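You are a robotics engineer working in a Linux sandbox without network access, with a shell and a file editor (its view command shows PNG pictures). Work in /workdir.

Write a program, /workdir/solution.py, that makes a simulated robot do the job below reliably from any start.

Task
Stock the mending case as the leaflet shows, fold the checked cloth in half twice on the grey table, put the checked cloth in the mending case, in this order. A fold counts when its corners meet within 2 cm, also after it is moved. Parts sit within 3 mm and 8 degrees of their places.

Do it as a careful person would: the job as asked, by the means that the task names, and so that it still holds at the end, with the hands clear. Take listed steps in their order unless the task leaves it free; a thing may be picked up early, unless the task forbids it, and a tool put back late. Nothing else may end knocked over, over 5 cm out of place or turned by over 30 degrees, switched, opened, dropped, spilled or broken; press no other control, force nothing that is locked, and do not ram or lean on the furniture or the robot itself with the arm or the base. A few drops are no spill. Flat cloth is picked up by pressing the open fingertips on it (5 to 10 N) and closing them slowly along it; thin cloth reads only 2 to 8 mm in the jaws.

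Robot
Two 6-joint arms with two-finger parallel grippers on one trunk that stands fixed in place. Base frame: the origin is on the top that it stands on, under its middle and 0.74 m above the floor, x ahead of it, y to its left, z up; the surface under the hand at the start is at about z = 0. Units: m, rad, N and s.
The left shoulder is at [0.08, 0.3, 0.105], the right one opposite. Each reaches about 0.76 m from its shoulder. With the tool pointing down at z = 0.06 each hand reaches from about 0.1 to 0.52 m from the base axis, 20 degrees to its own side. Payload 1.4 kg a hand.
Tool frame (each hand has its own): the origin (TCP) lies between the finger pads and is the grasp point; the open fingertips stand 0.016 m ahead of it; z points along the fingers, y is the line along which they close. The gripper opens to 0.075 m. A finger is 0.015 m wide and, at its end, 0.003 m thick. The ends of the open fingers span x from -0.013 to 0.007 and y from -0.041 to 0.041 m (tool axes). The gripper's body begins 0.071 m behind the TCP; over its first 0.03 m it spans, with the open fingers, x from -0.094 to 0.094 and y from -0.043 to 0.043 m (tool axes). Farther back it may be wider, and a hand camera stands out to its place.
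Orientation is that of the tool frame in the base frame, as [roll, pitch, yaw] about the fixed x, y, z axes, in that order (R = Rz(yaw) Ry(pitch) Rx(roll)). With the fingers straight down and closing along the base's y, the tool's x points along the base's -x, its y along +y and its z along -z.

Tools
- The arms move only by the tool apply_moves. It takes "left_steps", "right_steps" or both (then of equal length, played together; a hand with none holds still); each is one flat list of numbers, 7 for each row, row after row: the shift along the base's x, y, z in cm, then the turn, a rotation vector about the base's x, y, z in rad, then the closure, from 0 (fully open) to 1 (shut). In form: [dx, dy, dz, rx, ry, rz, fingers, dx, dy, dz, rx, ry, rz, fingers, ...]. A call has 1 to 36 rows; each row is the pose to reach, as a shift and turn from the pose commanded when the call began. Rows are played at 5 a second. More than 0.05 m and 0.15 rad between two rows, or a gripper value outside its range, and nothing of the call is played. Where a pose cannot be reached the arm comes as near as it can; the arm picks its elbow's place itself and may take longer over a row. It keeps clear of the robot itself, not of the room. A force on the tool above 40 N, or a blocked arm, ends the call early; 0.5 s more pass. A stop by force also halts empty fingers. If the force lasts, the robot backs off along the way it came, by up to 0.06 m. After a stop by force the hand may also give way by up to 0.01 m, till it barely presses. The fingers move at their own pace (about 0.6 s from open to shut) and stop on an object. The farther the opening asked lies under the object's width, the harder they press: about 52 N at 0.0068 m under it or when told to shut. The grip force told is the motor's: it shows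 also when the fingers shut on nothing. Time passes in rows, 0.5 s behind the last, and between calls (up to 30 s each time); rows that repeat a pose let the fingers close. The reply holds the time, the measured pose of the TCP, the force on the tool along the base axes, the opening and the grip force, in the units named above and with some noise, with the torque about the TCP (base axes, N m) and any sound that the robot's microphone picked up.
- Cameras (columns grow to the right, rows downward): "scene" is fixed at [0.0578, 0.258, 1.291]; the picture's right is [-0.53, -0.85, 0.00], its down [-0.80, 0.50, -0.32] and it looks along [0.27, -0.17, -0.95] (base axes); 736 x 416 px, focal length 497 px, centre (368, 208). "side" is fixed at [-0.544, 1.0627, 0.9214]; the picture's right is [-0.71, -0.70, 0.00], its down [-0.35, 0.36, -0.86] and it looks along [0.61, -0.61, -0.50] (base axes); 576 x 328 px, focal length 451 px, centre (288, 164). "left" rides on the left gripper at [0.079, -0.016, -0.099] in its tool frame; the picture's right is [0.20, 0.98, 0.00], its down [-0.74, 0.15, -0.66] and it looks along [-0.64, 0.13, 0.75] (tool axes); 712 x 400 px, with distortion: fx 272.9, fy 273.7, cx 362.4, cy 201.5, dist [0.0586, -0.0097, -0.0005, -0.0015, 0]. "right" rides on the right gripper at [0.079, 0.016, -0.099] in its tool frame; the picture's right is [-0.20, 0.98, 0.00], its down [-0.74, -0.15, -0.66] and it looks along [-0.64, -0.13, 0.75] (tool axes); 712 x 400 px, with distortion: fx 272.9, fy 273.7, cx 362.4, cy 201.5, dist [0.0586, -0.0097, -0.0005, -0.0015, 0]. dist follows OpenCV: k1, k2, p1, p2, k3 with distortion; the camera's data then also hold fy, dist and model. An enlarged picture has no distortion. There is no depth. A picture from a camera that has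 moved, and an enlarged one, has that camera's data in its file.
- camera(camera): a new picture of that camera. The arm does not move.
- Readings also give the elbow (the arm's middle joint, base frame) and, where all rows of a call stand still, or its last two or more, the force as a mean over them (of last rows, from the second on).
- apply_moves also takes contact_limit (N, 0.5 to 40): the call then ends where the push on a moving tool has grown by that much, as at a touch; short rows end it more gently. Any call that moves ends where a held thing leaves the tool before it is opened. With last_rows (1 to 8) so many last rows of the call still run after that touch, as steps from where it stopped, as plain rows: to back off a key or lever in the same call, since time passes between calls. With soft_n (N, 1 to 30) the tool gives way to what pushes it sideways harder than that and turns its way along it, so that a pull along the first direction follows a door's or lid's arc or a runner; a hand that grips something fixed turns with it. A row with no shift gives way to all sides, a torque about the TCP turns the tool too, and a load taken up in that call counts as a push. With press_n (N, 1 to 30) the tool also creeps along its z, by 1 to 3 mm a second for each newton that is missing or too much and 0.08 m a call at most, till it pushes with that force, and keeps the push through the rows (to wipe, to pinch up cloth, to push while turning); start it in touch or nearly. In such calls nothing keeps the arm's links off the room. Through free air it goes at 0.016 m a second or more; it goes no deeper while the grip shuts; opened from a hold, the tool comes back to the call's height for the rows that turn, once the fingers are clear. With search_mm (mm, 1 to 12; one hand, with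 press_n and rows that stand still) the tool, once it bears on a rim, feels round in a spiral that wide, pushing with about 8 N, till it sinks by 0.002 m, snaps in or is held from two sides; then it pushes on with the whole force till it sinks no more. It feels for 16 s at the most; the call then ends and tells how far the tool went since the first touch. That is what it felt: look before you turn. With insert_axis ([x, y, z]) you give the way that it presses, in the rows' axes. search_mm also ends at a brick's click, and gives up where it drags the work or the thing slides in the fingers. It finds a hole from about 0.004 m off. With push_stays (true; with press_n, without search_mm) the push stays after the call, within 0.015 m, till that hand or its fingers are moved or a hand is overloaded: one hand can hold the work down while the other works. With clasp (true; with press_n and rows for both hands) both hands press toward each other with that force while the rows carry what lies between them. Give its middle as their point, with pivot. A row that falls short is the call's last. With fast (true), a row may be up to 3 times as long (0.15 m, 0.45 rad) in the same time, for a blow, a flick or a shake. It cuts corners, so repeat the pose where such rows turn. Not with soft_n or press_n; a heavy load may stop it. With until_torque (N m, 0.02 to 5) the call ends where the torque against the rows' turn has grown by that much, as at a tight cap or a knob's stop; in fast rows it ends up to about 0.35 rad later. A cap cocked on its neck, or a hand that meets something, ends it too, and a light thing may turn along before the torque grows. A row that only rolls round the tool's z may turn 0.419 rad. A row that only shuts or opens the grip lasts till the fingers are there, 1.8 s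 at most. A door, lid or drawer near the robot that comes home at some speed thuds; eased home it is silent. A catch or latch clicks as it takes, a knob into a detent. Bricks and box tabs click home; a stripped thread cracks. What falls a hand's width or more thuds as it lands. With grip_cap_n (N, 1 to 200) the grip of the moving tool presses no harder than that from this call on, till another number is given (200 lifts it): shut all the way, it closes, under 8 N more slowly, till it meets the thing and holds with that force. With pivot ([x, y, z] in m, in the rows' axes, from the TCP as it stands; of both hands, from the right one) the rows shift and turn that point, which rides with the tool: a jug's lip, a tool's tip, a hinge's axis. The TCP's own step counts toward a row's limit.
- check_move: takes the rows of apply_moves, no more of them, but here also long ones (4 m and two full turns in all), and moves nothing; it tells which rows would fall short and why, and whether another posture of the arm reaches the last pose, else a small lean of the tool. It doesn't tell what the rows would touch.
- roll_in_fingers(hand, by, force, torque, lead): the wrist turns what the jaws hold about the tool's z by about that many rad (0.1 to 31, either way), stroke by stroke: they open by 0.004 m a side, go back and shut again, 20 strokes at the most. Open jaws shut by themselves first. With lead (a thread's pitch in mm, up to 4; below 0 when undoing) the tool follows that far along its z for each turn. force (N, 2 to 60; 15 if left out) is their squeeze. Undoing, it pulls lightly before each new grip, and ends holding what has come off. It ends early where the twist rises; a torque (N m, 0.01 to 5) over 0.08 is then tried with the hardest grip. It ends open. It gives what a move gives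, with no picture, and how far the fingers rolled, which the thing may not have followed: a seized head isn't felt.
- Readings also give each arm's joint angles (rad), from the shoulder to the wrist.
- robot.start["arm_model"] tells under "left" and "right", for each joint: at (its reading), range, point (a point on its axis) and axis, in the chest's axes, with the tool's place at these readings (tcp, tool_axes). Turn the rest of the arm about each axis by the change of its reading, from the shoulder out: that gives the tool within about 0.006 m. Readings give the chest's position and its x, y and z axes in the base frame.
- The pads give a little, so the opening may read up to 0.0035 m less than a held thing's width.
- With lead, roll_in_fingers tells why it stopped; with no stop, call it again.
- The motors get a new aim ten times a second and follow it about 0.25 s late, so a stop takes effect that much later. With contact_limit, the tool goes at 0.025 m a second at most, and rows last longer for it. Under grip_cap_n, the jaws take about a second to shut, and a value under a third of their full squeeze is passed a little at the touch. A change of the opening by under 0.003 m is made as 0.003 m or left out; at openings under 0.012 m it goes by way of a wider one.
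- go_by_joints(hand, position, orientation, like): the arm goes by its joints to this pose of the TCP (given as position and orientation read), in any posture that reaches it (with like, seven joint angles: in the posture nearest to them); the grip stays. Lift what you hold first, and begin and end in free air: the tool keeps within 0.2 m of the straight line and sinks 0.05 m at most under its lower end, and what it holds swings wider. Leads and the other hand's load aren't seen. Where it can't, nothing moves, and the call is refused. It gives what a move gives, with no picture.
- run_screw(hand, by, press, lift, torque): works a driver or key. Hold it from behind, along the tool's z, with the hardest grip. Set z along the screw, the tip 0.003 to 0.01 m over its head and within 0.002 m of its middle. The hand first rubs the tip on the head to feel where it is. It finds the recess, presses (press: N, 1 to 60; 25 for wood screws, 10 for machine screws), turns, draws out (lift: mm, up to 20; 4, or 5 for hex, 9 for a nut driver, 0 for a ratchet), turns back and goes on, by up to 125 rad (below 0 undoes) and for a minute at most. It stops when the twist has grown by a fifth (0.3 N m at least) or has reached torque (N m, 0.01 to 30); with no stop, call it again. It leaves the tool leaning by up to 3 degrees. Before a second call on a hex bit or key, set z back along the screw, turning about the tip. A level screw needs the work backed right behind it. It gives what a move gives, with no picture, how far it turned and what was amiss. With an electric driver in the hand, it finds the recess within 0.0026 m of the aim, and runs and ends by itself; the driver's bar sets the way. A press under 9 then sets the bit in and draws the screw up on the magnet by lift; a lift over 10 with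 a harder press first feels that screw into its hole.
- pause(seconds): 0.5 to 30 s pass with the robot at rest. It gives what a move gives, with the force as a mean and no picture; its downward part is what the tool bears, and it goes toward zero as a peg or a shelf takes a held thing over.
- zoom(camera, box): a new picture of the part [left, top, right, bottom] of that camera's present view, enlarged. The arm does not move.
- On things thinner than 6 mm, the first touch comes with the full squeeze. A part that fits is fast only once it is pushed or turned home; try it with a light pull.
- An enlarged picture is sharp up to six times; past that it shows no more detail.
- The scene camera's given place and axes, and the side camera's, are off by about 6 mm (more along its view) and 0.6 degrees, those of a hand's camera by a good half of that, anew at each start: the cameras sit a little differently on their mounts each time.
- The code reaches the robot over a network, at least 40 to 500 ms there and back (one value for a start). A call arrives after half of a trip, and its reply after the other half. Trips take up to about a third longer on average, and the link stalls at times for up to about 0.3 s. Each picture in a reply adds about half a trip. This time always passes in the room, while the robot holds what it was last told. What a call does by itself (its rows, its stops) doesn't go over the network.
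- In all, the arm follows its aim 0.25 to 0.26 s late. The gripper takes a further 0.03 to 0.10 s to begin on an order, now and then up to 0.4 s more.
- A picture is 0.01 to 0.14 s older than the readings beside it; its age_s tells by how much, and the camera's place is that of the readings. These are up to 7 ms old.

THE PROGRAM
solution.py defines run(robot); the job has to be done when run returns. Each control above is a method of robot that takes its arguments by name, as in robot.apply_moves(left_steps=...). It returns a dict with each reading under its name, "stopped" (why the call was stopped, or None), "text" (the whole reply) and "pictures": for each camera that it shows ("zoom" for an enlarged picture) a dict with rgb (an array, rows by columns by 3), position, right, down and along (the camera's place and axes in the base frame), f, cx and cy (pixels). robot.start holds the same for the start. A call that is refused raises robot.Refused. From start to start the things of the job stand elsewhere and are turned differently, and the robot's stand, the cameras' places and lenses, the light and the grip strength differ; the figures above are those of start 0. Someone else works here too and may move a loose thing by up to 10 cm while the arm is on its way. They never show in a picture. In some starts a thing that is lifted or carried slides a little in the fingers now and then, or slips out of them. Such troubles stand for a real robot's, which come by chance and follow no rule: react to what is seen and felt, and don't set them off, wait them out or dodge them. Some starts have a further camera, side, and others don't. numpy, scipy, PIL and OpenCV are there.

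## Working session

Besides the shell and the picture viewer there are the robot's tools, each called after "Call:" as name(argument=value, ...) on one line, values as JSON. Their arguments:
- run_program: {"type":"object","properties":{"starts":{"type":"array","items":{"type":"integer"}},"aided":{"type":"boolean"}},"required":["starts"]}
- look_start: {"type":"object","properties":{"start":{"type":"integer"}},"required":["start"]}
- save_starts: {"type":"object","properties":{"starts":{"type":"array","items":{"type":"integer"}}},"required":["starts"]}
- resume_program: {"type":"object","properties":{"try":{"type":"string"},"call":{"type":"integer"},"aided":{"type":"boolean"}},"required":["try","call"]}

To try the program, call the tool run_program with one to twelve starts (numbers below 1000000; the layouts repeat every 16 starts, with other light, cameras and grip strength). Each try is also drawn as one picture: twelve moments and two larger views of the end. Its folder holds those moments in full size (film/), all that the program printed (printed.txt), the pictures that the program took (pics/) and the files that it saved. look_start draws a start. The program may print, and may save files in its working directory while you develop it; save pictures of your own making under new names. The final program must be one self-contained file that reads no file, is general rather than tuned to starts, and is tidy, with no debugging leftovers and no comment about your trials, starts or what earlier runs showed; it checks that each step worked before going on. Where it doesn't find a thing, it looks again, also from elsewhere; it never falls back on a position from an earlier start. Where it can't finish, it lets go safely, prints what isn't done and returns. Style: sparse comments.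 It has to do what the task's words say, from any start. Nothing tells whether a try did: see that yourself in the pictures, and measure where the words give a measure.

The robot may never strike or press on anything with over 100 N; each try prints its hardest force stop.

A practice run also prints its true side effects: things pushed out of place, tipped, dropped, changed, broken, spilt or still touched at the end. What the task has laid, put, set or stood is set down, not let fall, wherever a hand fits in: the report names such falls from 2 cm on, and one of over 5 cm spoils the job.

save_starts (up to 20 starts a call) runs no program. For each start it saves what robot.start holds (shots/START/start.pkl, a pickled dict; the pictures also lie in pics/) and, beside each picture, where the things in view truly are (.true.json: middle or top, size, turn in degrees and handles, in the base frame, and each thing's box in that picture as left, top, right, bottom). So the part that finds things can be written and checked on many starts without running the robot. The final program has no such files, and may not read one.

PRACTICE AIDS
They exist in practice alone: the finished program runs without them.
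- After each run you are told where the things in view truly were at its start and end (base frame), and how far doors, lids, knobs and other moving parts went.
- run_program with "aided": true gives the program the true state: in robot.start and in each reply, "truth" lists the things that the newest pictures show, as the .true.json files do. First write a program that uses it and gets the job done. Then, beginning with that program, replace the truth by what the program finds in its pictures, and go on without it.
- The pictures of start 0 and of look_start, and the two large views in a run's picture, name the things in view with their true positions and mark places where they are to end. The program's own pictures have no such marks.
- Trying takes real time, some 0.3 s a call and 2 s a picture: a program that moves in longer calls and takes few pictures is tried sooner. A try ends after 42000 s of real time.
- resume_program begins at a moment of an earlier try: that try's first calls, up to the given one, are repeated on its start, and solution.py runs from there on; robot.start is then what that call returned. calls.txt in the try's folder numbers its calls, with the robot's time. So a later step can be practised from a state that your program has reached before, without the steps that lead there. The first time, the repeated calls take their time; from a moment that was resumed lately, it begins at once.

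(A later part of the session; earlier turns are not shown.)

```bash
cd /workdir && cat src/7_cloth.py
```

```text
# -------------------------------------------------------- seeing the cloth

CLOTH, LAYER = .333, .00105


def cloth_evidence(views, points, doubt=.2):
    """Above zero where the views show blue at the points, below zero where they show none."""
    points, evidence = points + 2 * LAYER * Z, 0
    for view in views:
        pixels, weight = view.project(points), view.eye[2] / ((points - view.eye) ** 2).sum(-1)
        evidence = evidence + weight * (lookup(view.blueness, pixels) - doubt) * view.shows(pixels)
    return evidence


class Sheet:
    """The rectangle round the cloth, and the share of it that the cloth fills."""

    def __init__(self, frame, size, filled=1.):
        self.frame, self.size, self.filled = frame, np.array(size), filled
    def __repr__(self): return f'sheet {np.round(place(self.frame)[:2] * 1000)} {heading(self.frame[:3, 0]):.2f} {np.round(self.size * 1000)} {self.filled:.2f}'  #D

    def folds(self, play=.04, filled=.78):
        """How often the cloth is folded in half; None if its outline fits no such folds."""
        halved = self.size < .75 * CLOTH
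        return halved.sum() if self.filled > filled and (abs(self.size - CLOTH / (1 + halved)) < play).all() else None

    def points(self, spare=0.):
        return apply(self.frame, grid(*[np.linspace(-half, half, 12) for half in self.size / 2 + spare], [0]))

    def edges(self):
        """For each edge: a frame in its middle with x inward, and the cloth's length and width from there."""
        return [(self.frame @ pose(0 * Z, rot(i * PI / 2 * Z)) @ pose(-self.size[i % 2] / 2 * X), *np.roll(self.size, i))
                for i in range(4)]

    def arc(self, drift, turn):
        """Closely spaced motions that drift and turn the cloth evenly; the drift turns along with the cloth."""
        middle = place(self.frame)
        shares = np.pad(np.linspace(0, 1, int((norm(drift) + .11 * abs(turn)) / .011) + 2), 2, 'edge')
        chords = (shares * np.sinc(shares * turn / 2 / PI))[:, None] * (rot(np.outer(shares * turn / 2, Z)) @ drift)
        return pose(middle + chords, rot(np.outer(shares * turn, Z))) @ pose(-middle)

    def tows(self, drift, turn):
        """Spots by which to tow the cloth so that friction turns it as asked, each with the drift that fits it."""
        middle = place(self.frame)
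        rests, spots = (self.points(spare) - middle for spare in (-.01, -.035))
        drifts = drift + grid(span(.24, .01), span(.24, .01), [0])
        drags = unit(drifts[:, None] + turn * np.cross(Z, rests))
        force, moment = drags.mean(1), np.cross(rests, drags)[..., 2:].mean(1)
        off_line = abs(force @ np.cross(Z, spots).T - moment) / (norm(force)[:, None] + 1e-6)
        misfit = norm(drifts - drift)[:, None] + 5 * off_line + .2 * abs(unit(force) @ spots.T - .04)
        return zip(misfit.min(0), middle + spots, drifts[misfit.argmin(0)])


def find_sheet(views, room):
    step = .0015
    along_x, along_y = span(TABLE_HALF[0], step), span(TABLE_HALF[1], step)
    points = room.grounded(apply(room.table, grid(along_x, along_y, [0]))).reshape(len(along_x), -1, 3)
    blue = (cloth_evidence(views, points) > 0).astype(np.uint8)
    blue[blue > 0] = body_distance(points[blue > 0] + .01 * Z) > .01
    blue = cv2.morphologyEx(blue, cv2.MORPH_OPEN, np.ones((3, 3)))
    blue = cv2.morphologyEx(blue, cv2.MORPH_CLOSE, cv2.getStructuringElement(cv2.MORPH_ELLIPSE, (31, 31)))
    _, labels, stats, _ = cv2.connectedComponentsWithStats(blue)
    areas = np.r_[0, stats[1:, cv2.CC_STAT_AREA]] * step ** 2
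    if areas.max() < .004:
        return None
    middle, size, degrees = cv2.minAreaRect(points[labels == areas.argmax(), :2].astype(np.float32))
    return Sheet(planar(np.array([*middle, np.radians(degrees)])), size, areas.max() / np.prod(size))


def find_corner(views, guess, along, across, reach=.03):
    """The corner near the guess from which the cloth extends along and across; None if there is none."""
    for outside, inside, step, turns in ((reach + .02, reach + .04, .002, span(.24, .06)), (.032, .06, .0008, span(.15, .025))):
        steps = np.arange(-outside, inside, step)
        fits = []
        for turn in turns:
            axes = np.array([along, across]) @ rot(turn * Z).T
            evidence = cloth_evidence(views, guess + grid(steps, steps) @ axes, .08).reshape(len(steps), -1) * step ** 2
            sums = evidence[::-1, ::-1].cumsum(0).cumsum(1)[::-1, ::-1]
            offset = steps[[*np.unravel_index(sums.argmax(), sums.shape)]] - step / 2
            fits.append((sums.max() - evidence.clip(0).sum(), (evidence > 0).sum() * step ** 2, offset, axes))
        _, area, offset, (along, across) = max(fits, key=lambda fit: fit[0])
        if area < .0004 or offset.min() < .006 - outside:
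            return None
        guess = guess + offset @ [along, across]
    return guess


# ----------------------------------------------------------------- folding

PINCH_FORCE, PIN_FORCE = 9, 3.5
T = dict(arc=((.028, .06), (.011, .032), (.009, .03)), hang=.34, inset=.027, cap=25, deep=.033, sweep=.07, land=(-.021, -.021), side=.001, force=18, lead=.01)  #D


def squeeze(rig, poses, opening, shut=.001, cap=200):
    """Shut the fingers slowly while the hands take the poses given for each opening."""
    openings = np.r_[np.linspace(opening, .012, 10)[1:], np.full(8, shut)]
    for _ in range(4):
        try:
            return rig.play({arm: ([posed(max(each, .01)) for each in openings], openings)
                             for arm, posed in poses.items()}, grip_cap_n=cap)
        except Stopped as stop:
            # Cloth that gives way between the fingers is reported as a lost hold.
            if 'left the tool' not in str(stop):
                raise
            openings = openings[openings <= max(shut, *(arm.gap for arm in poses))]


class Fold:
    """Both hands pinch up the far end of the cloth and bring it onto the other end."""

    def __init__(self, rig, sheet):
        self.rig, self.arms = rig, rig.arms
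        edge, _, width = min(sheet.edges(), key=lambda each: each[0][0, 0])
        self.onward = edge[:3, 0]
        self.corners = {arm: place(edge) - width / 2 * self.inward(arm) for arm in self.arms}
        self.insets, self.splays = dict(zip(self.arms, self.INSETS)), dict(zip(self.arms, self.SPLAYS))

    def inward(self, arm):
        return np.cross(Z, self.onward) * (1 if arm is self.rig.left else -1)

    def tool(self, arm, onward, height, tilt=0., opening=0.):
        """The pose with the rear fingertip at this place from the hand's corner; a tilt points the fingers back."""
        turn = rot(tilt * np.cross(Z, self.onward))
        matrix = turn @ hand_down(heading(self.inward(arm)), self.splays[arm])
        point = self.corners[arm] + self.insets[arm] * self.inward(arm) + onward * self.onward
        return at_tip(point + (height + .006 * abs(matrix[2, 0])) * Z + opening / 2 * turn @ self.onward, matrix)

    def go(self, *stops, arms=None, step=.012, opening=None):
        self.rig.carry({arm: [self.tool(arm, *stop) for stop in stops] for arm in arms or self.arms}, step, opening)

    def see_corners(self, arms, toward, reach=.03):
        overview = self.rig.look(np.vstack([corner + grid([-.1, .1], [-.1, .1], [0]) for corner in self.corners.values()]))
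        for arm in arms:
            corner = find_corner([arm.look(), overview], self.corners[arm], toward * self.onward, self.inward(arm), reach)
            dev_corner(arm, corner)  #D
            if corner is None:
                raise Trouble('a corner of the cloth is not where it should be')
            self.corners[arm] = corner

    def spacing(self):
        return norm(self.corners[self.rig.left] - self.corners[self.rig.right])

    def square_up(self, middle):
        spacing, self.onward = self.spacing() + self.STRETCH, -X
        self.corners = {arm: middle - spacing / 2 * self.inward(arm) for arm in self.arms}

    def within_reach(self, most_splay):
        """Splay the hands as far as they need to reach their corners; returns whether that is enough."""
        for arm in self.arms:
            while not arm.reaches(np.array([self.tool(arm, 0, height) for height in (0, .02)]), .08).all():
                self.splays[arm] += .04
                if self.splays[arm] > most_splay:
                    return False
        return True

    def take_up(self):
        arms = self.arms
        for arm in arms:
            arm.set_opening(.04)
            arm.travel(*arm.leaning([shifted(self.tool(arm, .05, .05), -.07 * (self.LAYERS - 1) * self.inward(arm))]))
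        for attempt in range(4):
            if T.get('first') and self.LAYERS == 2 and not attempt: self.see_corners(arms, 1); self.pinch(arms[:1], 0); arms = arms[1:]  #D
            self.pinch(arms, attempt)
            dev('GAP', *[arm.gap * 1000 for arm in self.arms])  #D
            arms = [arm for arm in self.arms if arm.gap < 1.3 * LAYER]
            if not arms:
                return
        raise Trouble('the fingers did not catch the cloth')

    def pinch(self, arms, attempt):
        """Gather the edge between one fingertip on the cloth and one that sweeps in from beside it."""
        depth = T['deep'] if self.LAYERS > 1 else .032
        opening = depth + .008 + .002 * attempt

        def tool(arm, height, gap):
            if self.LAYERS == 1:
                return self.tool(arm, depth - opening, height, -.03, gap)
            return self.tool(arm, depth, height, -.0022 / max(gap, .025), -gap)

        for arm in arms:
            arm.set_opening(opening)
        self.rig.carry({arm: [tool(arm, .04, opening)] for arm in arms})
        self.see_corners(arms, 1)
        for arm in arms:
            arm.settle(tool(arm, .002 + .005 * self.LAYERS, opening))
        self.rig.play({arm: ([arm.pressing(tool(arm, 0, opening), PINCH_FORCE * share) for share in (0, .3, .6, 1, 1)], None)
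                       for arm in arms})
        dev_now(self.rig, 'pressed'); dev_look(arms)  #D
        squeeze(self.rig, {arm: lambda gap, arm=arm: arm.pressing(tool(arm, 0, gap), PINCH_FORCE) for arm in arms}, opening)
        dev_now(self.rig, 'shut'); dev_look(arms)  #D
        self.rig.carry({arm: [shifted(arm.tool, height * Z) for height in (0, .012)] for arm in arms}, .006)

    def settle(self, *stop):
        for arm in self.arms:
            arm.settle(self.tool(arm, *stop), .008)

    def pin_and_open(self, onward, toward, opening):
        """Hold the cloth down with one finger while the other one opens, a little higher, onward or back."""
        openings = np.r_[0, 0, np.linspace(0, opening, 7)]
        forces = np.minimum(2 * np.arange(9), PIN_FORCE)
        self.rig.play({arm: ([arm.pressing(self.tool(arm, onward + min(toward, 0) * gap, 0, -T['sweep'] * toward, gap), force)
                              for gap, force in zip(openings, forces)], openings) for arm in self.arms})
        self.rig.carry({arm: [shifted(arm.tool, height * Z) for height in (.006, .05)] for arm in self.arms}, .008)
        dev_now(self.rig, 'open')  #D

    def stroke(self, onward, toward, length):
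        self.go(*[(onward - .012, .05, -.08 * toward)] * 3, opening=0)
        self.go((onward - .012, .014, -.08 * toward), (onward, .008, -.08 * toward), step=.008)
        self.pin_and_open(onward, toward, length)

    def leave(self):
        self.rig.carry({arm: [shifted(arm.goal, .02 * Z), shifted(arm.goal, .05 * Z - .06 * self.inward(arm))] for arm in self.arms})
        [arm.look() for arm in self.arms]  #D


class FirstFold(Fold):
    """The cloth is lifted and laid down turned over, so that the crease left by the pinch ends up lying flat."""
    LAYERS, INSETS, SPLAYS, STRETCH = 1, (.021, .021), (.15, .15), .011
    SHORT, SKEW, ALONG = .018, .018, .009

    def aim_at_other_end(self):
        """Take the corners of the lying end as the goal, as far as the spacing of the held ones allows."""
        (left, right), spacing = self.arms, self.spacing()
        self.see_corners(self.arms, 1, .05)
        dev_held(self.arms); dev_now(self.rig, 'aimed')  #D
        self.corners[right] = self.corners[right] + self.SKEW * self.onward
        across = unit(self.corners[right] - self.corners[left])
        middle = (self.corners[left] + self.corners[right]) / 2 + self.ALONG * across
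        self.onward = np.cross(across, Z)
        self.corners = {left: middle - spacing / 2 * across, right: middle + spacing / 2 * across}
        self.within_reach(.75)

    def make(self, beside):
        self.take_up()
        self.go((.02, .08, .1), (.02, .16, .4))
        self.square_up(beside + [.47, .19, 0])
        self.go((.01, .27, .8), (.01, T['hang'], 1.1), (.01, T['hang'], 1.1))
        dev_now(self.rig, 'hanging'); self.rig.look()  #D
        self.splays = dict(zip(self.arms, self.SPLAYS))
        self.go((.035, .31, 1), (.075, .28, .8), (.2, .16, .3))
        dev_now(self.rig, 'trailing'); dev_look(self.arms)  #D
        self.corners = {arm: corner + .045 * self.onward for arm, corner in self.corners.items()}
        self.go((.115, .12, .1), (.06, .06))
        short = self.SHORT
        self.aim_at_other_end()
        arc = [(short + back, height) for back, height in T['arc']]
        self.go(arc[0], arc[1], arc[1])
        self.aim_at_other_end()
        self.go(arc[2], (short + .002, .012))
        self.settle(short, .007)
        dev_now(self.rig, 'down'); dev_look(self.arms)  #D
        gaps = np.array([.008, .02, .035, .05, .05])
        self.rig.play({arm: ([self.tool(arm, short - .85 * gap, .008, 0, gap) for gap in gaps], gaps) for arm in self.arms})
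        dev_now(self.rig, 'wide'); dev_look(self.arms)  #D
        self.go((short - .044, .04, 0, .05), step=.008)
        dev_now(self.rig, 'open'); dev_look(self.arms)  #D
        self.go(*[(short - .007, .04)] * 2, opening=0)
        self.settle(short - .007, .022)
        self.rig.play({arm: ([arm.pressing(self.tool(arm, short - .014 + height / 3, height), force) for height, force in
                              ((.016, 0), (.012, 1), (.008, 2), (.004, 3), (.002, 4), (.002, 4), (.002, 0), (.01, 0))], None) for arm in self.arms})
        dev_now(self.rig, 'flat')  #D
        self.leave()
        return Sheet(pose(np.mean([*self.corners.values()], 0) - CLOTH / 4 * X), [CLOTH / 2, CLOTH])


class SecondFold(Fold):
    """The far end is turned over onto the near one. The right hand has the corners, the left one the first fold."""
    LAYERS, INSETS, SPLAYS, STRETCH = 2, (.028, .028), (.6, .55), .005

    def see_corners(self, arms, toward, reach=.03):
        """The raised first fold looks nearer than it is, so its corner is put at the known width."""
        super().see_corners(arms, toward, reach)
        left, right = self.arms
        if left in arms:
            width = (self.corners[left] - self.corners[right]) @ self.inward(right)
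            dev('NOTE width', width * 1000)  #D
            self.corners[left] = self.corners[left] + (CLOTH / 2 - width) * self.inward(right)

    def make(self, beside):
        self.insets[self.rig.right] = T['inset']  #D
        self.take_up()
        self.go((.05, .08))
        self.square_up(beside + [.28, .16, 0])
        self.splays = dict(zip(self.arms, (.68, .44)))
        self.go((-.14, .17, .3), (-.18, .17, .5), (-.09, .12, .3), (-.06, .05, .3))
        before = dict(self.corners)
        self.see_corners([self.rig.right], -1, .05)
        dev_held(self.arms); dev('aim', (self.corners[self.rig.right] - before[self.rig.right]) * 1000)  #D
        turn = rot(-(self.corners[self.rig.right] - before[self.rig.right])[1] / CLOTH * Z)
        self.onward = turn @ self.onward
        self.corners = {arm: self.corners[self.rig.right] + turn @ (before[arm] - before[self.rig.right])
                        + land * self.onward + T['side'] * Y for arm, land in zip(self.arms, T['land'])}
        self.go((-.025, .04, .3), (-.004, .016, .35))
        self.settle(0, .01, .35)
        dev_now(self.rig, 'down')  #D
        self.stroke_open()
        self.leave()
        return Sheet(pose(np.mean([*self.corners.values()], 0) + (CLOTH / 4 - .02) * X), [CLOTH / 2, CLOTH / 2])

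    def stroke_open(self):
        """Let go of the pinched ridge, which now lies folded back, and stroke it flat."""
        gaps = np.array([.008, .016, .026, .036, .036])
        self.rig.play({arm: ([self.tool(arm, 0, .01, .35, gap) for gap in gaps], gaps) for arm in self.arms})
        dev_now(self.rig, 'wide'); [arm.look() for arm in self.arms]  #D
        self.go((0, .032, .1, .036), (0, .05, 0, .036), step=.006)
        dev_now(self.rig, 'open'); [arm.look() for arm in self.arms]  #D
        for inset in (.026, .012):
            self.insets[self.rig.right] = inset
            self.stroke(-.016, 1, .06)


TOW_PATH = [(.11, -.015, 0), (0, 0, 0), (-.055, .018, 0), (-.102, -.008, 0), (-.106, -.055, 0), (-.086, -.095, 0)]


def astride(corner, lean, inward, height, gap):
    """The pose over a corner with the inner fingertip at this place and the outer one a little lower."""
    turn = rot(-.003 / max(gap + .003, .024) * Y)
    return corner @ at_tip([inward, 0, height] - gap / 2 * turn @ X, turn @ hand_down(-PI / 2, lean))


class Folder:
    """Folds the cloth and lays it in the case."""

    def __init__(self, rig):
        self.rig, self.room, self.failures = rig, rig.room, 0
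        self.sheet = self.peak = None
        self.tray = self.room.case @ pose(TRAY_MIDDLE, rot(PI / 2 * Z))
        self.beside = max(self.tray[1, 3] + .15, .55 * self.tray[1, 3] + .08) * Y

    def survey(self):
        """See all of the cloth, with a hand camera too where the scene camera's sight is blocked."""
        rig = self.rig
        area = self.sheet.points(.04) if self.sheet else self.room.free_spots(.05)
        views = []
        for attempt in range(5):
            if attempt < 2:
                for arm in rig.arms:
                    arm.stand_aside(area)
                views = [rig.look(area + .3 * (area - area.mean(0)))]
            else:
                views += self.look_closer(area[cloth_evidence(views, area) == 0] if self.sheet else area)
            self.sheet = find_sheet(views, self.room)
            area = self.sheet.points(.015) if self.sheet else self.room.free_spots(.05)
            if self.sheet and (cloth_evidence(views, area) == 0).mean() <= .02 * attempt:
                dev_cloth(self.sheet)  #D
                return self.sheet
        raise Trouble('the cloth was not found')

    def look_closer(self, points):
        for arm in sorted(self.rig.arms, key=lambda arm: norm(points.mean(0) - place(arm.root))):
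            tools = arm.viewpoints(points.mean(0), (.24, .42), 1500, .025)
            tools = tools[tools[:, 2, 3] > .1]
            with suppress(Trouble):
                arm.go_to_any(tools[np.argsort(.01 * arm.effort(tools) - arm.sees(tools, points).mean(1))])
                return [arm.look()]
        return []

    def slides(self, goal, turn):
        """Fingertip spots, drift and turn of slides toward the goal, best first. An open cloth needs both hands."""
        rig, sheet, middle = self.rig, self.sheet, place(self.sheet.frame)
        long = sheet.size > .75 * CLOTH
        across = Y if long.all() else sheet.frame[:3, long.argmax()] * np.sign(sheet.frame[1, long.argmax()])
        choices = []
        for part in (turn, .75 * turn, turn / 2, 0):
            drift, left_over = rot(-part / 2 * Z) @ (goal - middle) / np.sinc(part / 2 / PI), .12 * abs(turn - part)
            if long.any():
                choices += [(left_over + abs(ahead), dict(zip(rig.arms, middle + ahead * X + np.outer([.12, -.12], across))),
                             drift, part) for ahead in (0, -.03, .03)]
            if not long.all():
                choices += [(left_over + misfit + .01 * norm(spot - place(arm.root)), {arm: spot}, fitting, part)
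                            for misfit, spot, fitting in sheet.tows(drift, part) for arm in rig.arms]
        return [choice[1:] for choice in sorted(choices, key=lambda choice: choice[0])]

    def plan_slides(self, goal, turn):
        """The cloth's motions and the hands' ways for the slides that there is room for."""
        def room_round(points):
            return np.minimum(self.room.distance(points), body_distance(points)).min()

        def ways_for(arm, points, turns):
            for twist in (0, .5, -.5, 1, -1):
                yaws = heading(arm.outward(points.mean(0))) + turns - turns.mean() + twist
                way = np.array(arm.leaning(at_tip(points, hand_down(yaws))))
                if arm.clearance(shifted(way, (.01 + points[0, 2]) * Z), 0, alone=True).min() > .012:
                    yield way

        def apart(ways):
            joints = [backward(arm.root, way) for arm, way in zip(self.rig.arms, ways)]
            return min(self.rig.left.apart(*joints).min(), .04) if ways[1:] else .04

        area = self.sheet.points() + .012 * Z
        for spots, drift, part in self.slides(goal, turn):
            motions = self.sheet.arc(drift, part)
            tracks = {arm: self.room.grounded(apply(motions, [spot])[:, 0]) for arm, spot in spots.items()}
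            if any(abs(norm(flat(track - place(arm.root))) - .39).max() > .2 for arm, track in tracks.items()):
                continue
            if room_round(apply(motions, area)) < min(room_round(area) - .005, .005):
                continue
            ways = max(product(*(ways_for(arm, track, heading(motions[:, :3, 0])) for arm, track in tracks.items())),
                       key=apart, default=None)
            if ways and apart(ways) > .02:
                yield motions, dict(zip(spots, ways))

    def slide(self, goal, turn):
        """Slide the cloth along an arc under the fingertips. Returns the turn that was made."""
        rig = self.rig
        for motions, ways in islice(self.plan_slides(goal, turn), 6):
            with suppress(Trouble):
                for arm in rig.arms:
                    if arm not in ways:
                        arm.stand_aside(apply(motions[::4], self.sheet.points(.05)).reshape(-1, 3))
                for arm, way in ways.items():
                    arm.set_opening(0)
                    arm.travel(arm.raised(way[0], .05))
                if rig.allows({arm: [*way, arm.raised(way[-1], .06)] for arm, way in ways.items()}):
                    break
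        else:
            raise Trouble('there is no room to slide the cloth')
        rig.carry({arm: [shifted(way[0], .01 * Z)] for arm, way in ways.items()})
        rig.play({arm: ([arm.pressing(tool, min(2 * row, 3)) for row, tool in enumerate(way)], None)
                  for arm, way in ways.items()})
        rig.carry({arm: [shifted(way[-1], .05 * Z)] for arm, way in ways.items()})
        self.sheet.frame = motions[-1] @ self.sheet.frame
        dev('slide', goal, turn, *[arm.side for arm in ways], *[tip(w[[0, -1]])[:, :2].round(2).ravel() for w in ways.values()], 'expect', self.sheet)  #D
        return heading(motions[-1, :3, 0])

    def arrange(self, goal, side, facing, play=.016):
        """Bring the cloth to the goal, with the edge that now faces side facing the given way."""
        for attempt in range(5):
            side = -min(self.sheet.edges(), key=lambda each: each[0][:3, 0] @ side)[0][:3, 0]
            turn = np.arctan2(np.cross(side, facing)[2], side @ facing)
            if max(.13 * abs(turn), norm(place(self.sheet.frame) - goal)) < play + .004 * attempt:
                return
            side = rot(.8 * self.slide(goal, turn) * Z) @ side
            self.survey()
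        raise Trouble('the cloth does not slide')

    def fold(self, kind):
        if kind is FirstFold:
            self.arrange(self.beside + [.3, .16, 0], X, X)
        else:
            self.arrange(self.beside + [.28, .125, 0], Y, X)
        fold = kind(self.rig, self.sheet)
        if not fold.within_reach(.75):
            raise Trouble('the cloth is out of reach')
        dev('splays', *fold.splays.values()); save_state(self, self.rig, f'ready{kind.LAYERS}')  #D
        self.sheet = fold.make(self.beside)
        self.survey()

    def fold_twice(self):
        folds = self.survey().folds()
        while folds != 2:
            if folds is None:
                raise Trouble('the cloth does not lie flat and square')
            self.fold((FirstFold, SecondFold)[folds])
            if self.sheet.folds() != folds + 1:
                raise Trouble('a fold did not come out right')
            save_state(self, self.rig, f'fold{folds + 1}')  #D
            folds += 1

    def pinch_peak(self, arm, depth):
        """Take hold of the corner where both folds meet. Returns its frame, with x along the diagonal."""
        peak = min((edge @ pose(-width / 2 * Y, rot(PI / 4 * Z)) for edge, _, width in self.sheet.edges()),
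                   key=lambda corner: norm(place(corner) - self.peak))
        peak[:3, 3], opening = self.room.grounded(place(peak)), depth + .008
        leans = np.arange(0, .9, .02)
        tools = astride(peak, leans, depth, .025, opening)
        lean = leans[(arm.reaches(tools, .08) + np.minimum(arm.clearance(tools, opening), .015)).argmax()]
        arm.set_opening(opening)
        arm.travel(*arm.leaning([astride(peak, lean, depth, .05, opening)]))
        arm.settle(astride(peak, lean, depth, .025, opening))
        arm.look()  #D
        arm.follow([arm.pressing(astride(peak, lean, depth, height, opening), share * T['force'])
                    for height, share in ((.014, 0), (.008, 0), (.004, .3), (.004, .7), (.004, 1), (.004, 1))])
        squeeze(self.rig, {arm: lambda gap: arm.pressing(
            astride(peak, lean, depth + min(opening - gap, T['lead']), .004, gap), T['force'])}, opening, 0, T['cap'])
        arm.look(); dev_cloth('shut')  #D
        with suppress(Stopped):
            self.rig.carry({arm: [shifted(arm.tool, height * Z) for height in (0, .035)]})
        dev('GAP', arm.gap * 1000); arm.look(); dev_cloth('lifted')  #D
        if arm.gap < .7 * LAYER:
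            raise Trouble('the fingers did not catch the folded cloth')
        return peak

    def draw_in(self, depth):
        """Tow the cloth over the side wall of the case, and swing it round so that it ends square to the tray."""
        rig, arm = self.rig, self.rig.right
        rig.left.stand_aside(grid(np.linspace(.1, .55, 8), np.linspace(-.4, .2, 12), [0]))
        peak = inverse(self.tray) @ self.pinch_peak(arm, depth)
        trailing, way = apply(peak, .15 * X), []
        for stop in [stop for stop in TOW_PATH[:-3] if stop[0] < peak[0, 3]] + TOW_PATH[-3:]:
            for spot in np.linspace(place(peak), stop, int(norm(stop - place(peak)) / .011) + 2)[1:]:
                peak = pose(spot, rot(heading(trailing - spot) * Z))
                trailing = apply(peak, .15 * X)
                way.append(self.tray @ peak @ at_tip([.04, 0, .043], hand_down(-PI / 2)))
        try:
            rig.carry({arm: way + [shifted(way[-1], self.tray[:3, :3] @ [.002, .012, -.03])]})
        finally:
            self.peak = tip(arm.tool)
        arm.look(); dev_cloth('laid'); dev('GAP', arm.gap * 1000)  #D
        arm.follow([shifted(arm.goal, gap / 4 * Z) for gap in (.012, .02, .03)], [.012, .02, .03])
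        arm.withdraw()
        self.sheet.frame = self.tray

    def overhang(self):
        square = Sheet(inverse(self.tray) @ self.sheet.frame, [CLOTH / 2] * 2)
        return abs(square.points()[:, :2]).max() - (CASE_SIDE - WALL)

    def stow(self):
        if self.failures:
            self.survey()
        if self.peak is None:
            self.arrange(flat(apply(self.tray, [.275, .02, 0])), X, -Y, .025)
            self.peak = place(self.sheet.frame) + CLOTH / 4 * (X - Y)
            save_state(self, self.rig, 'slid')  #D
        if self.overhang() > .05:
            self.draw_in(.045 + .004 * self.failures)
            self.survey()
        for _ in range(3):
            dev('NOTE overhang', self.overhang() * 1000)  #D
            if self.overhang() < .004:
                return
            self.slide(flat(place(self.tray)), PI / 4 - (heading(self.sheet.frame[:3, 0]) + PI / 4) % (PI / 2))
            self.survey()
        if self.overhang() > .01:
            raise Trouble('the cloth does not lie inside the case')

    def recover(self):
        """Lower what the hands hold, open them and lift them clear."""
        for arm in self.rig.arms:
            arm.retake_aim()
        holding = [arm for arm in self.rig.arms if arm.opening < .002 and arm.gap > .7 * LAYER]
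        if holding:
            with suppress(Trouble):
                self.rig.carry({arm: [shifted(arm.goal, min(.02 - tip(arm.goal)[2], 0) * Z)] for arm in holding})
        for arm in self.rig.arms:
            if arm in holding or tip(arm.tool)[2] < .04:
                arm.set_opening(max(arm.gap, .03))
                arm.withdraw()

    def persist(self, step):
        for self.failures in range(4):
            try:
                return step()
            except Trouble as trouble:
                dev('TROUBLE', trouble, [(x.name, x.lineno) for x in traceback.extract_tb(trouble.__traceback__)])  #D
                reason = trouble
                self.recover()
        raise reason
```

```bash
cd /workdir && python3 build.py && df -h . | tail -1 && du -sh runs && cat lg && cat ls2
```

```text
2279 lines
/dev/vda        252G  4.5G   77G   6% /
2.7G	runs
#!/bin/bash
# lg RUN [pattern] : level-1 log lines
grep -v "^[0-9]* [0-9]*s     " /workdir/runs/$1/log.txt | tr -s ' ' | sed 's/\[ /[/g' | grep -E "${2:-.}" | cut -c1-${W:-200}
#!/usr/bin/env python3
import sys,os,re
for r in sorted(os.listdir('/workdir/runs')):
    if not re.match(sys.argv[1],r): continue
    o=[]
    for l in open(f'/workdir/runs/{r}/log.txt'):
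        w=l.split()[2:]
        if not w: continue
        if w[0]=='cloth':
            m=re.search(r'\| (.*) \| max (\d+)',l)
            if int(m[2]): o.append((f"{w[1][:3]}[{m[1].split(' ',1)[1]}]" if '@' in m[1] and (sys.argv[2:] or 0) else '' if w[1]=='sheet' else w[1][:3])+f'M{m[2]}')
        elif w[0]=='GAP': o.append('g'+'/'.join(w[1:3]))
        elif w[0] in('CRASH','TROUBLE','REFUSED'): o.append(' '.join(w)[:200])
    print(r.replace('_start','/'),*o)
```

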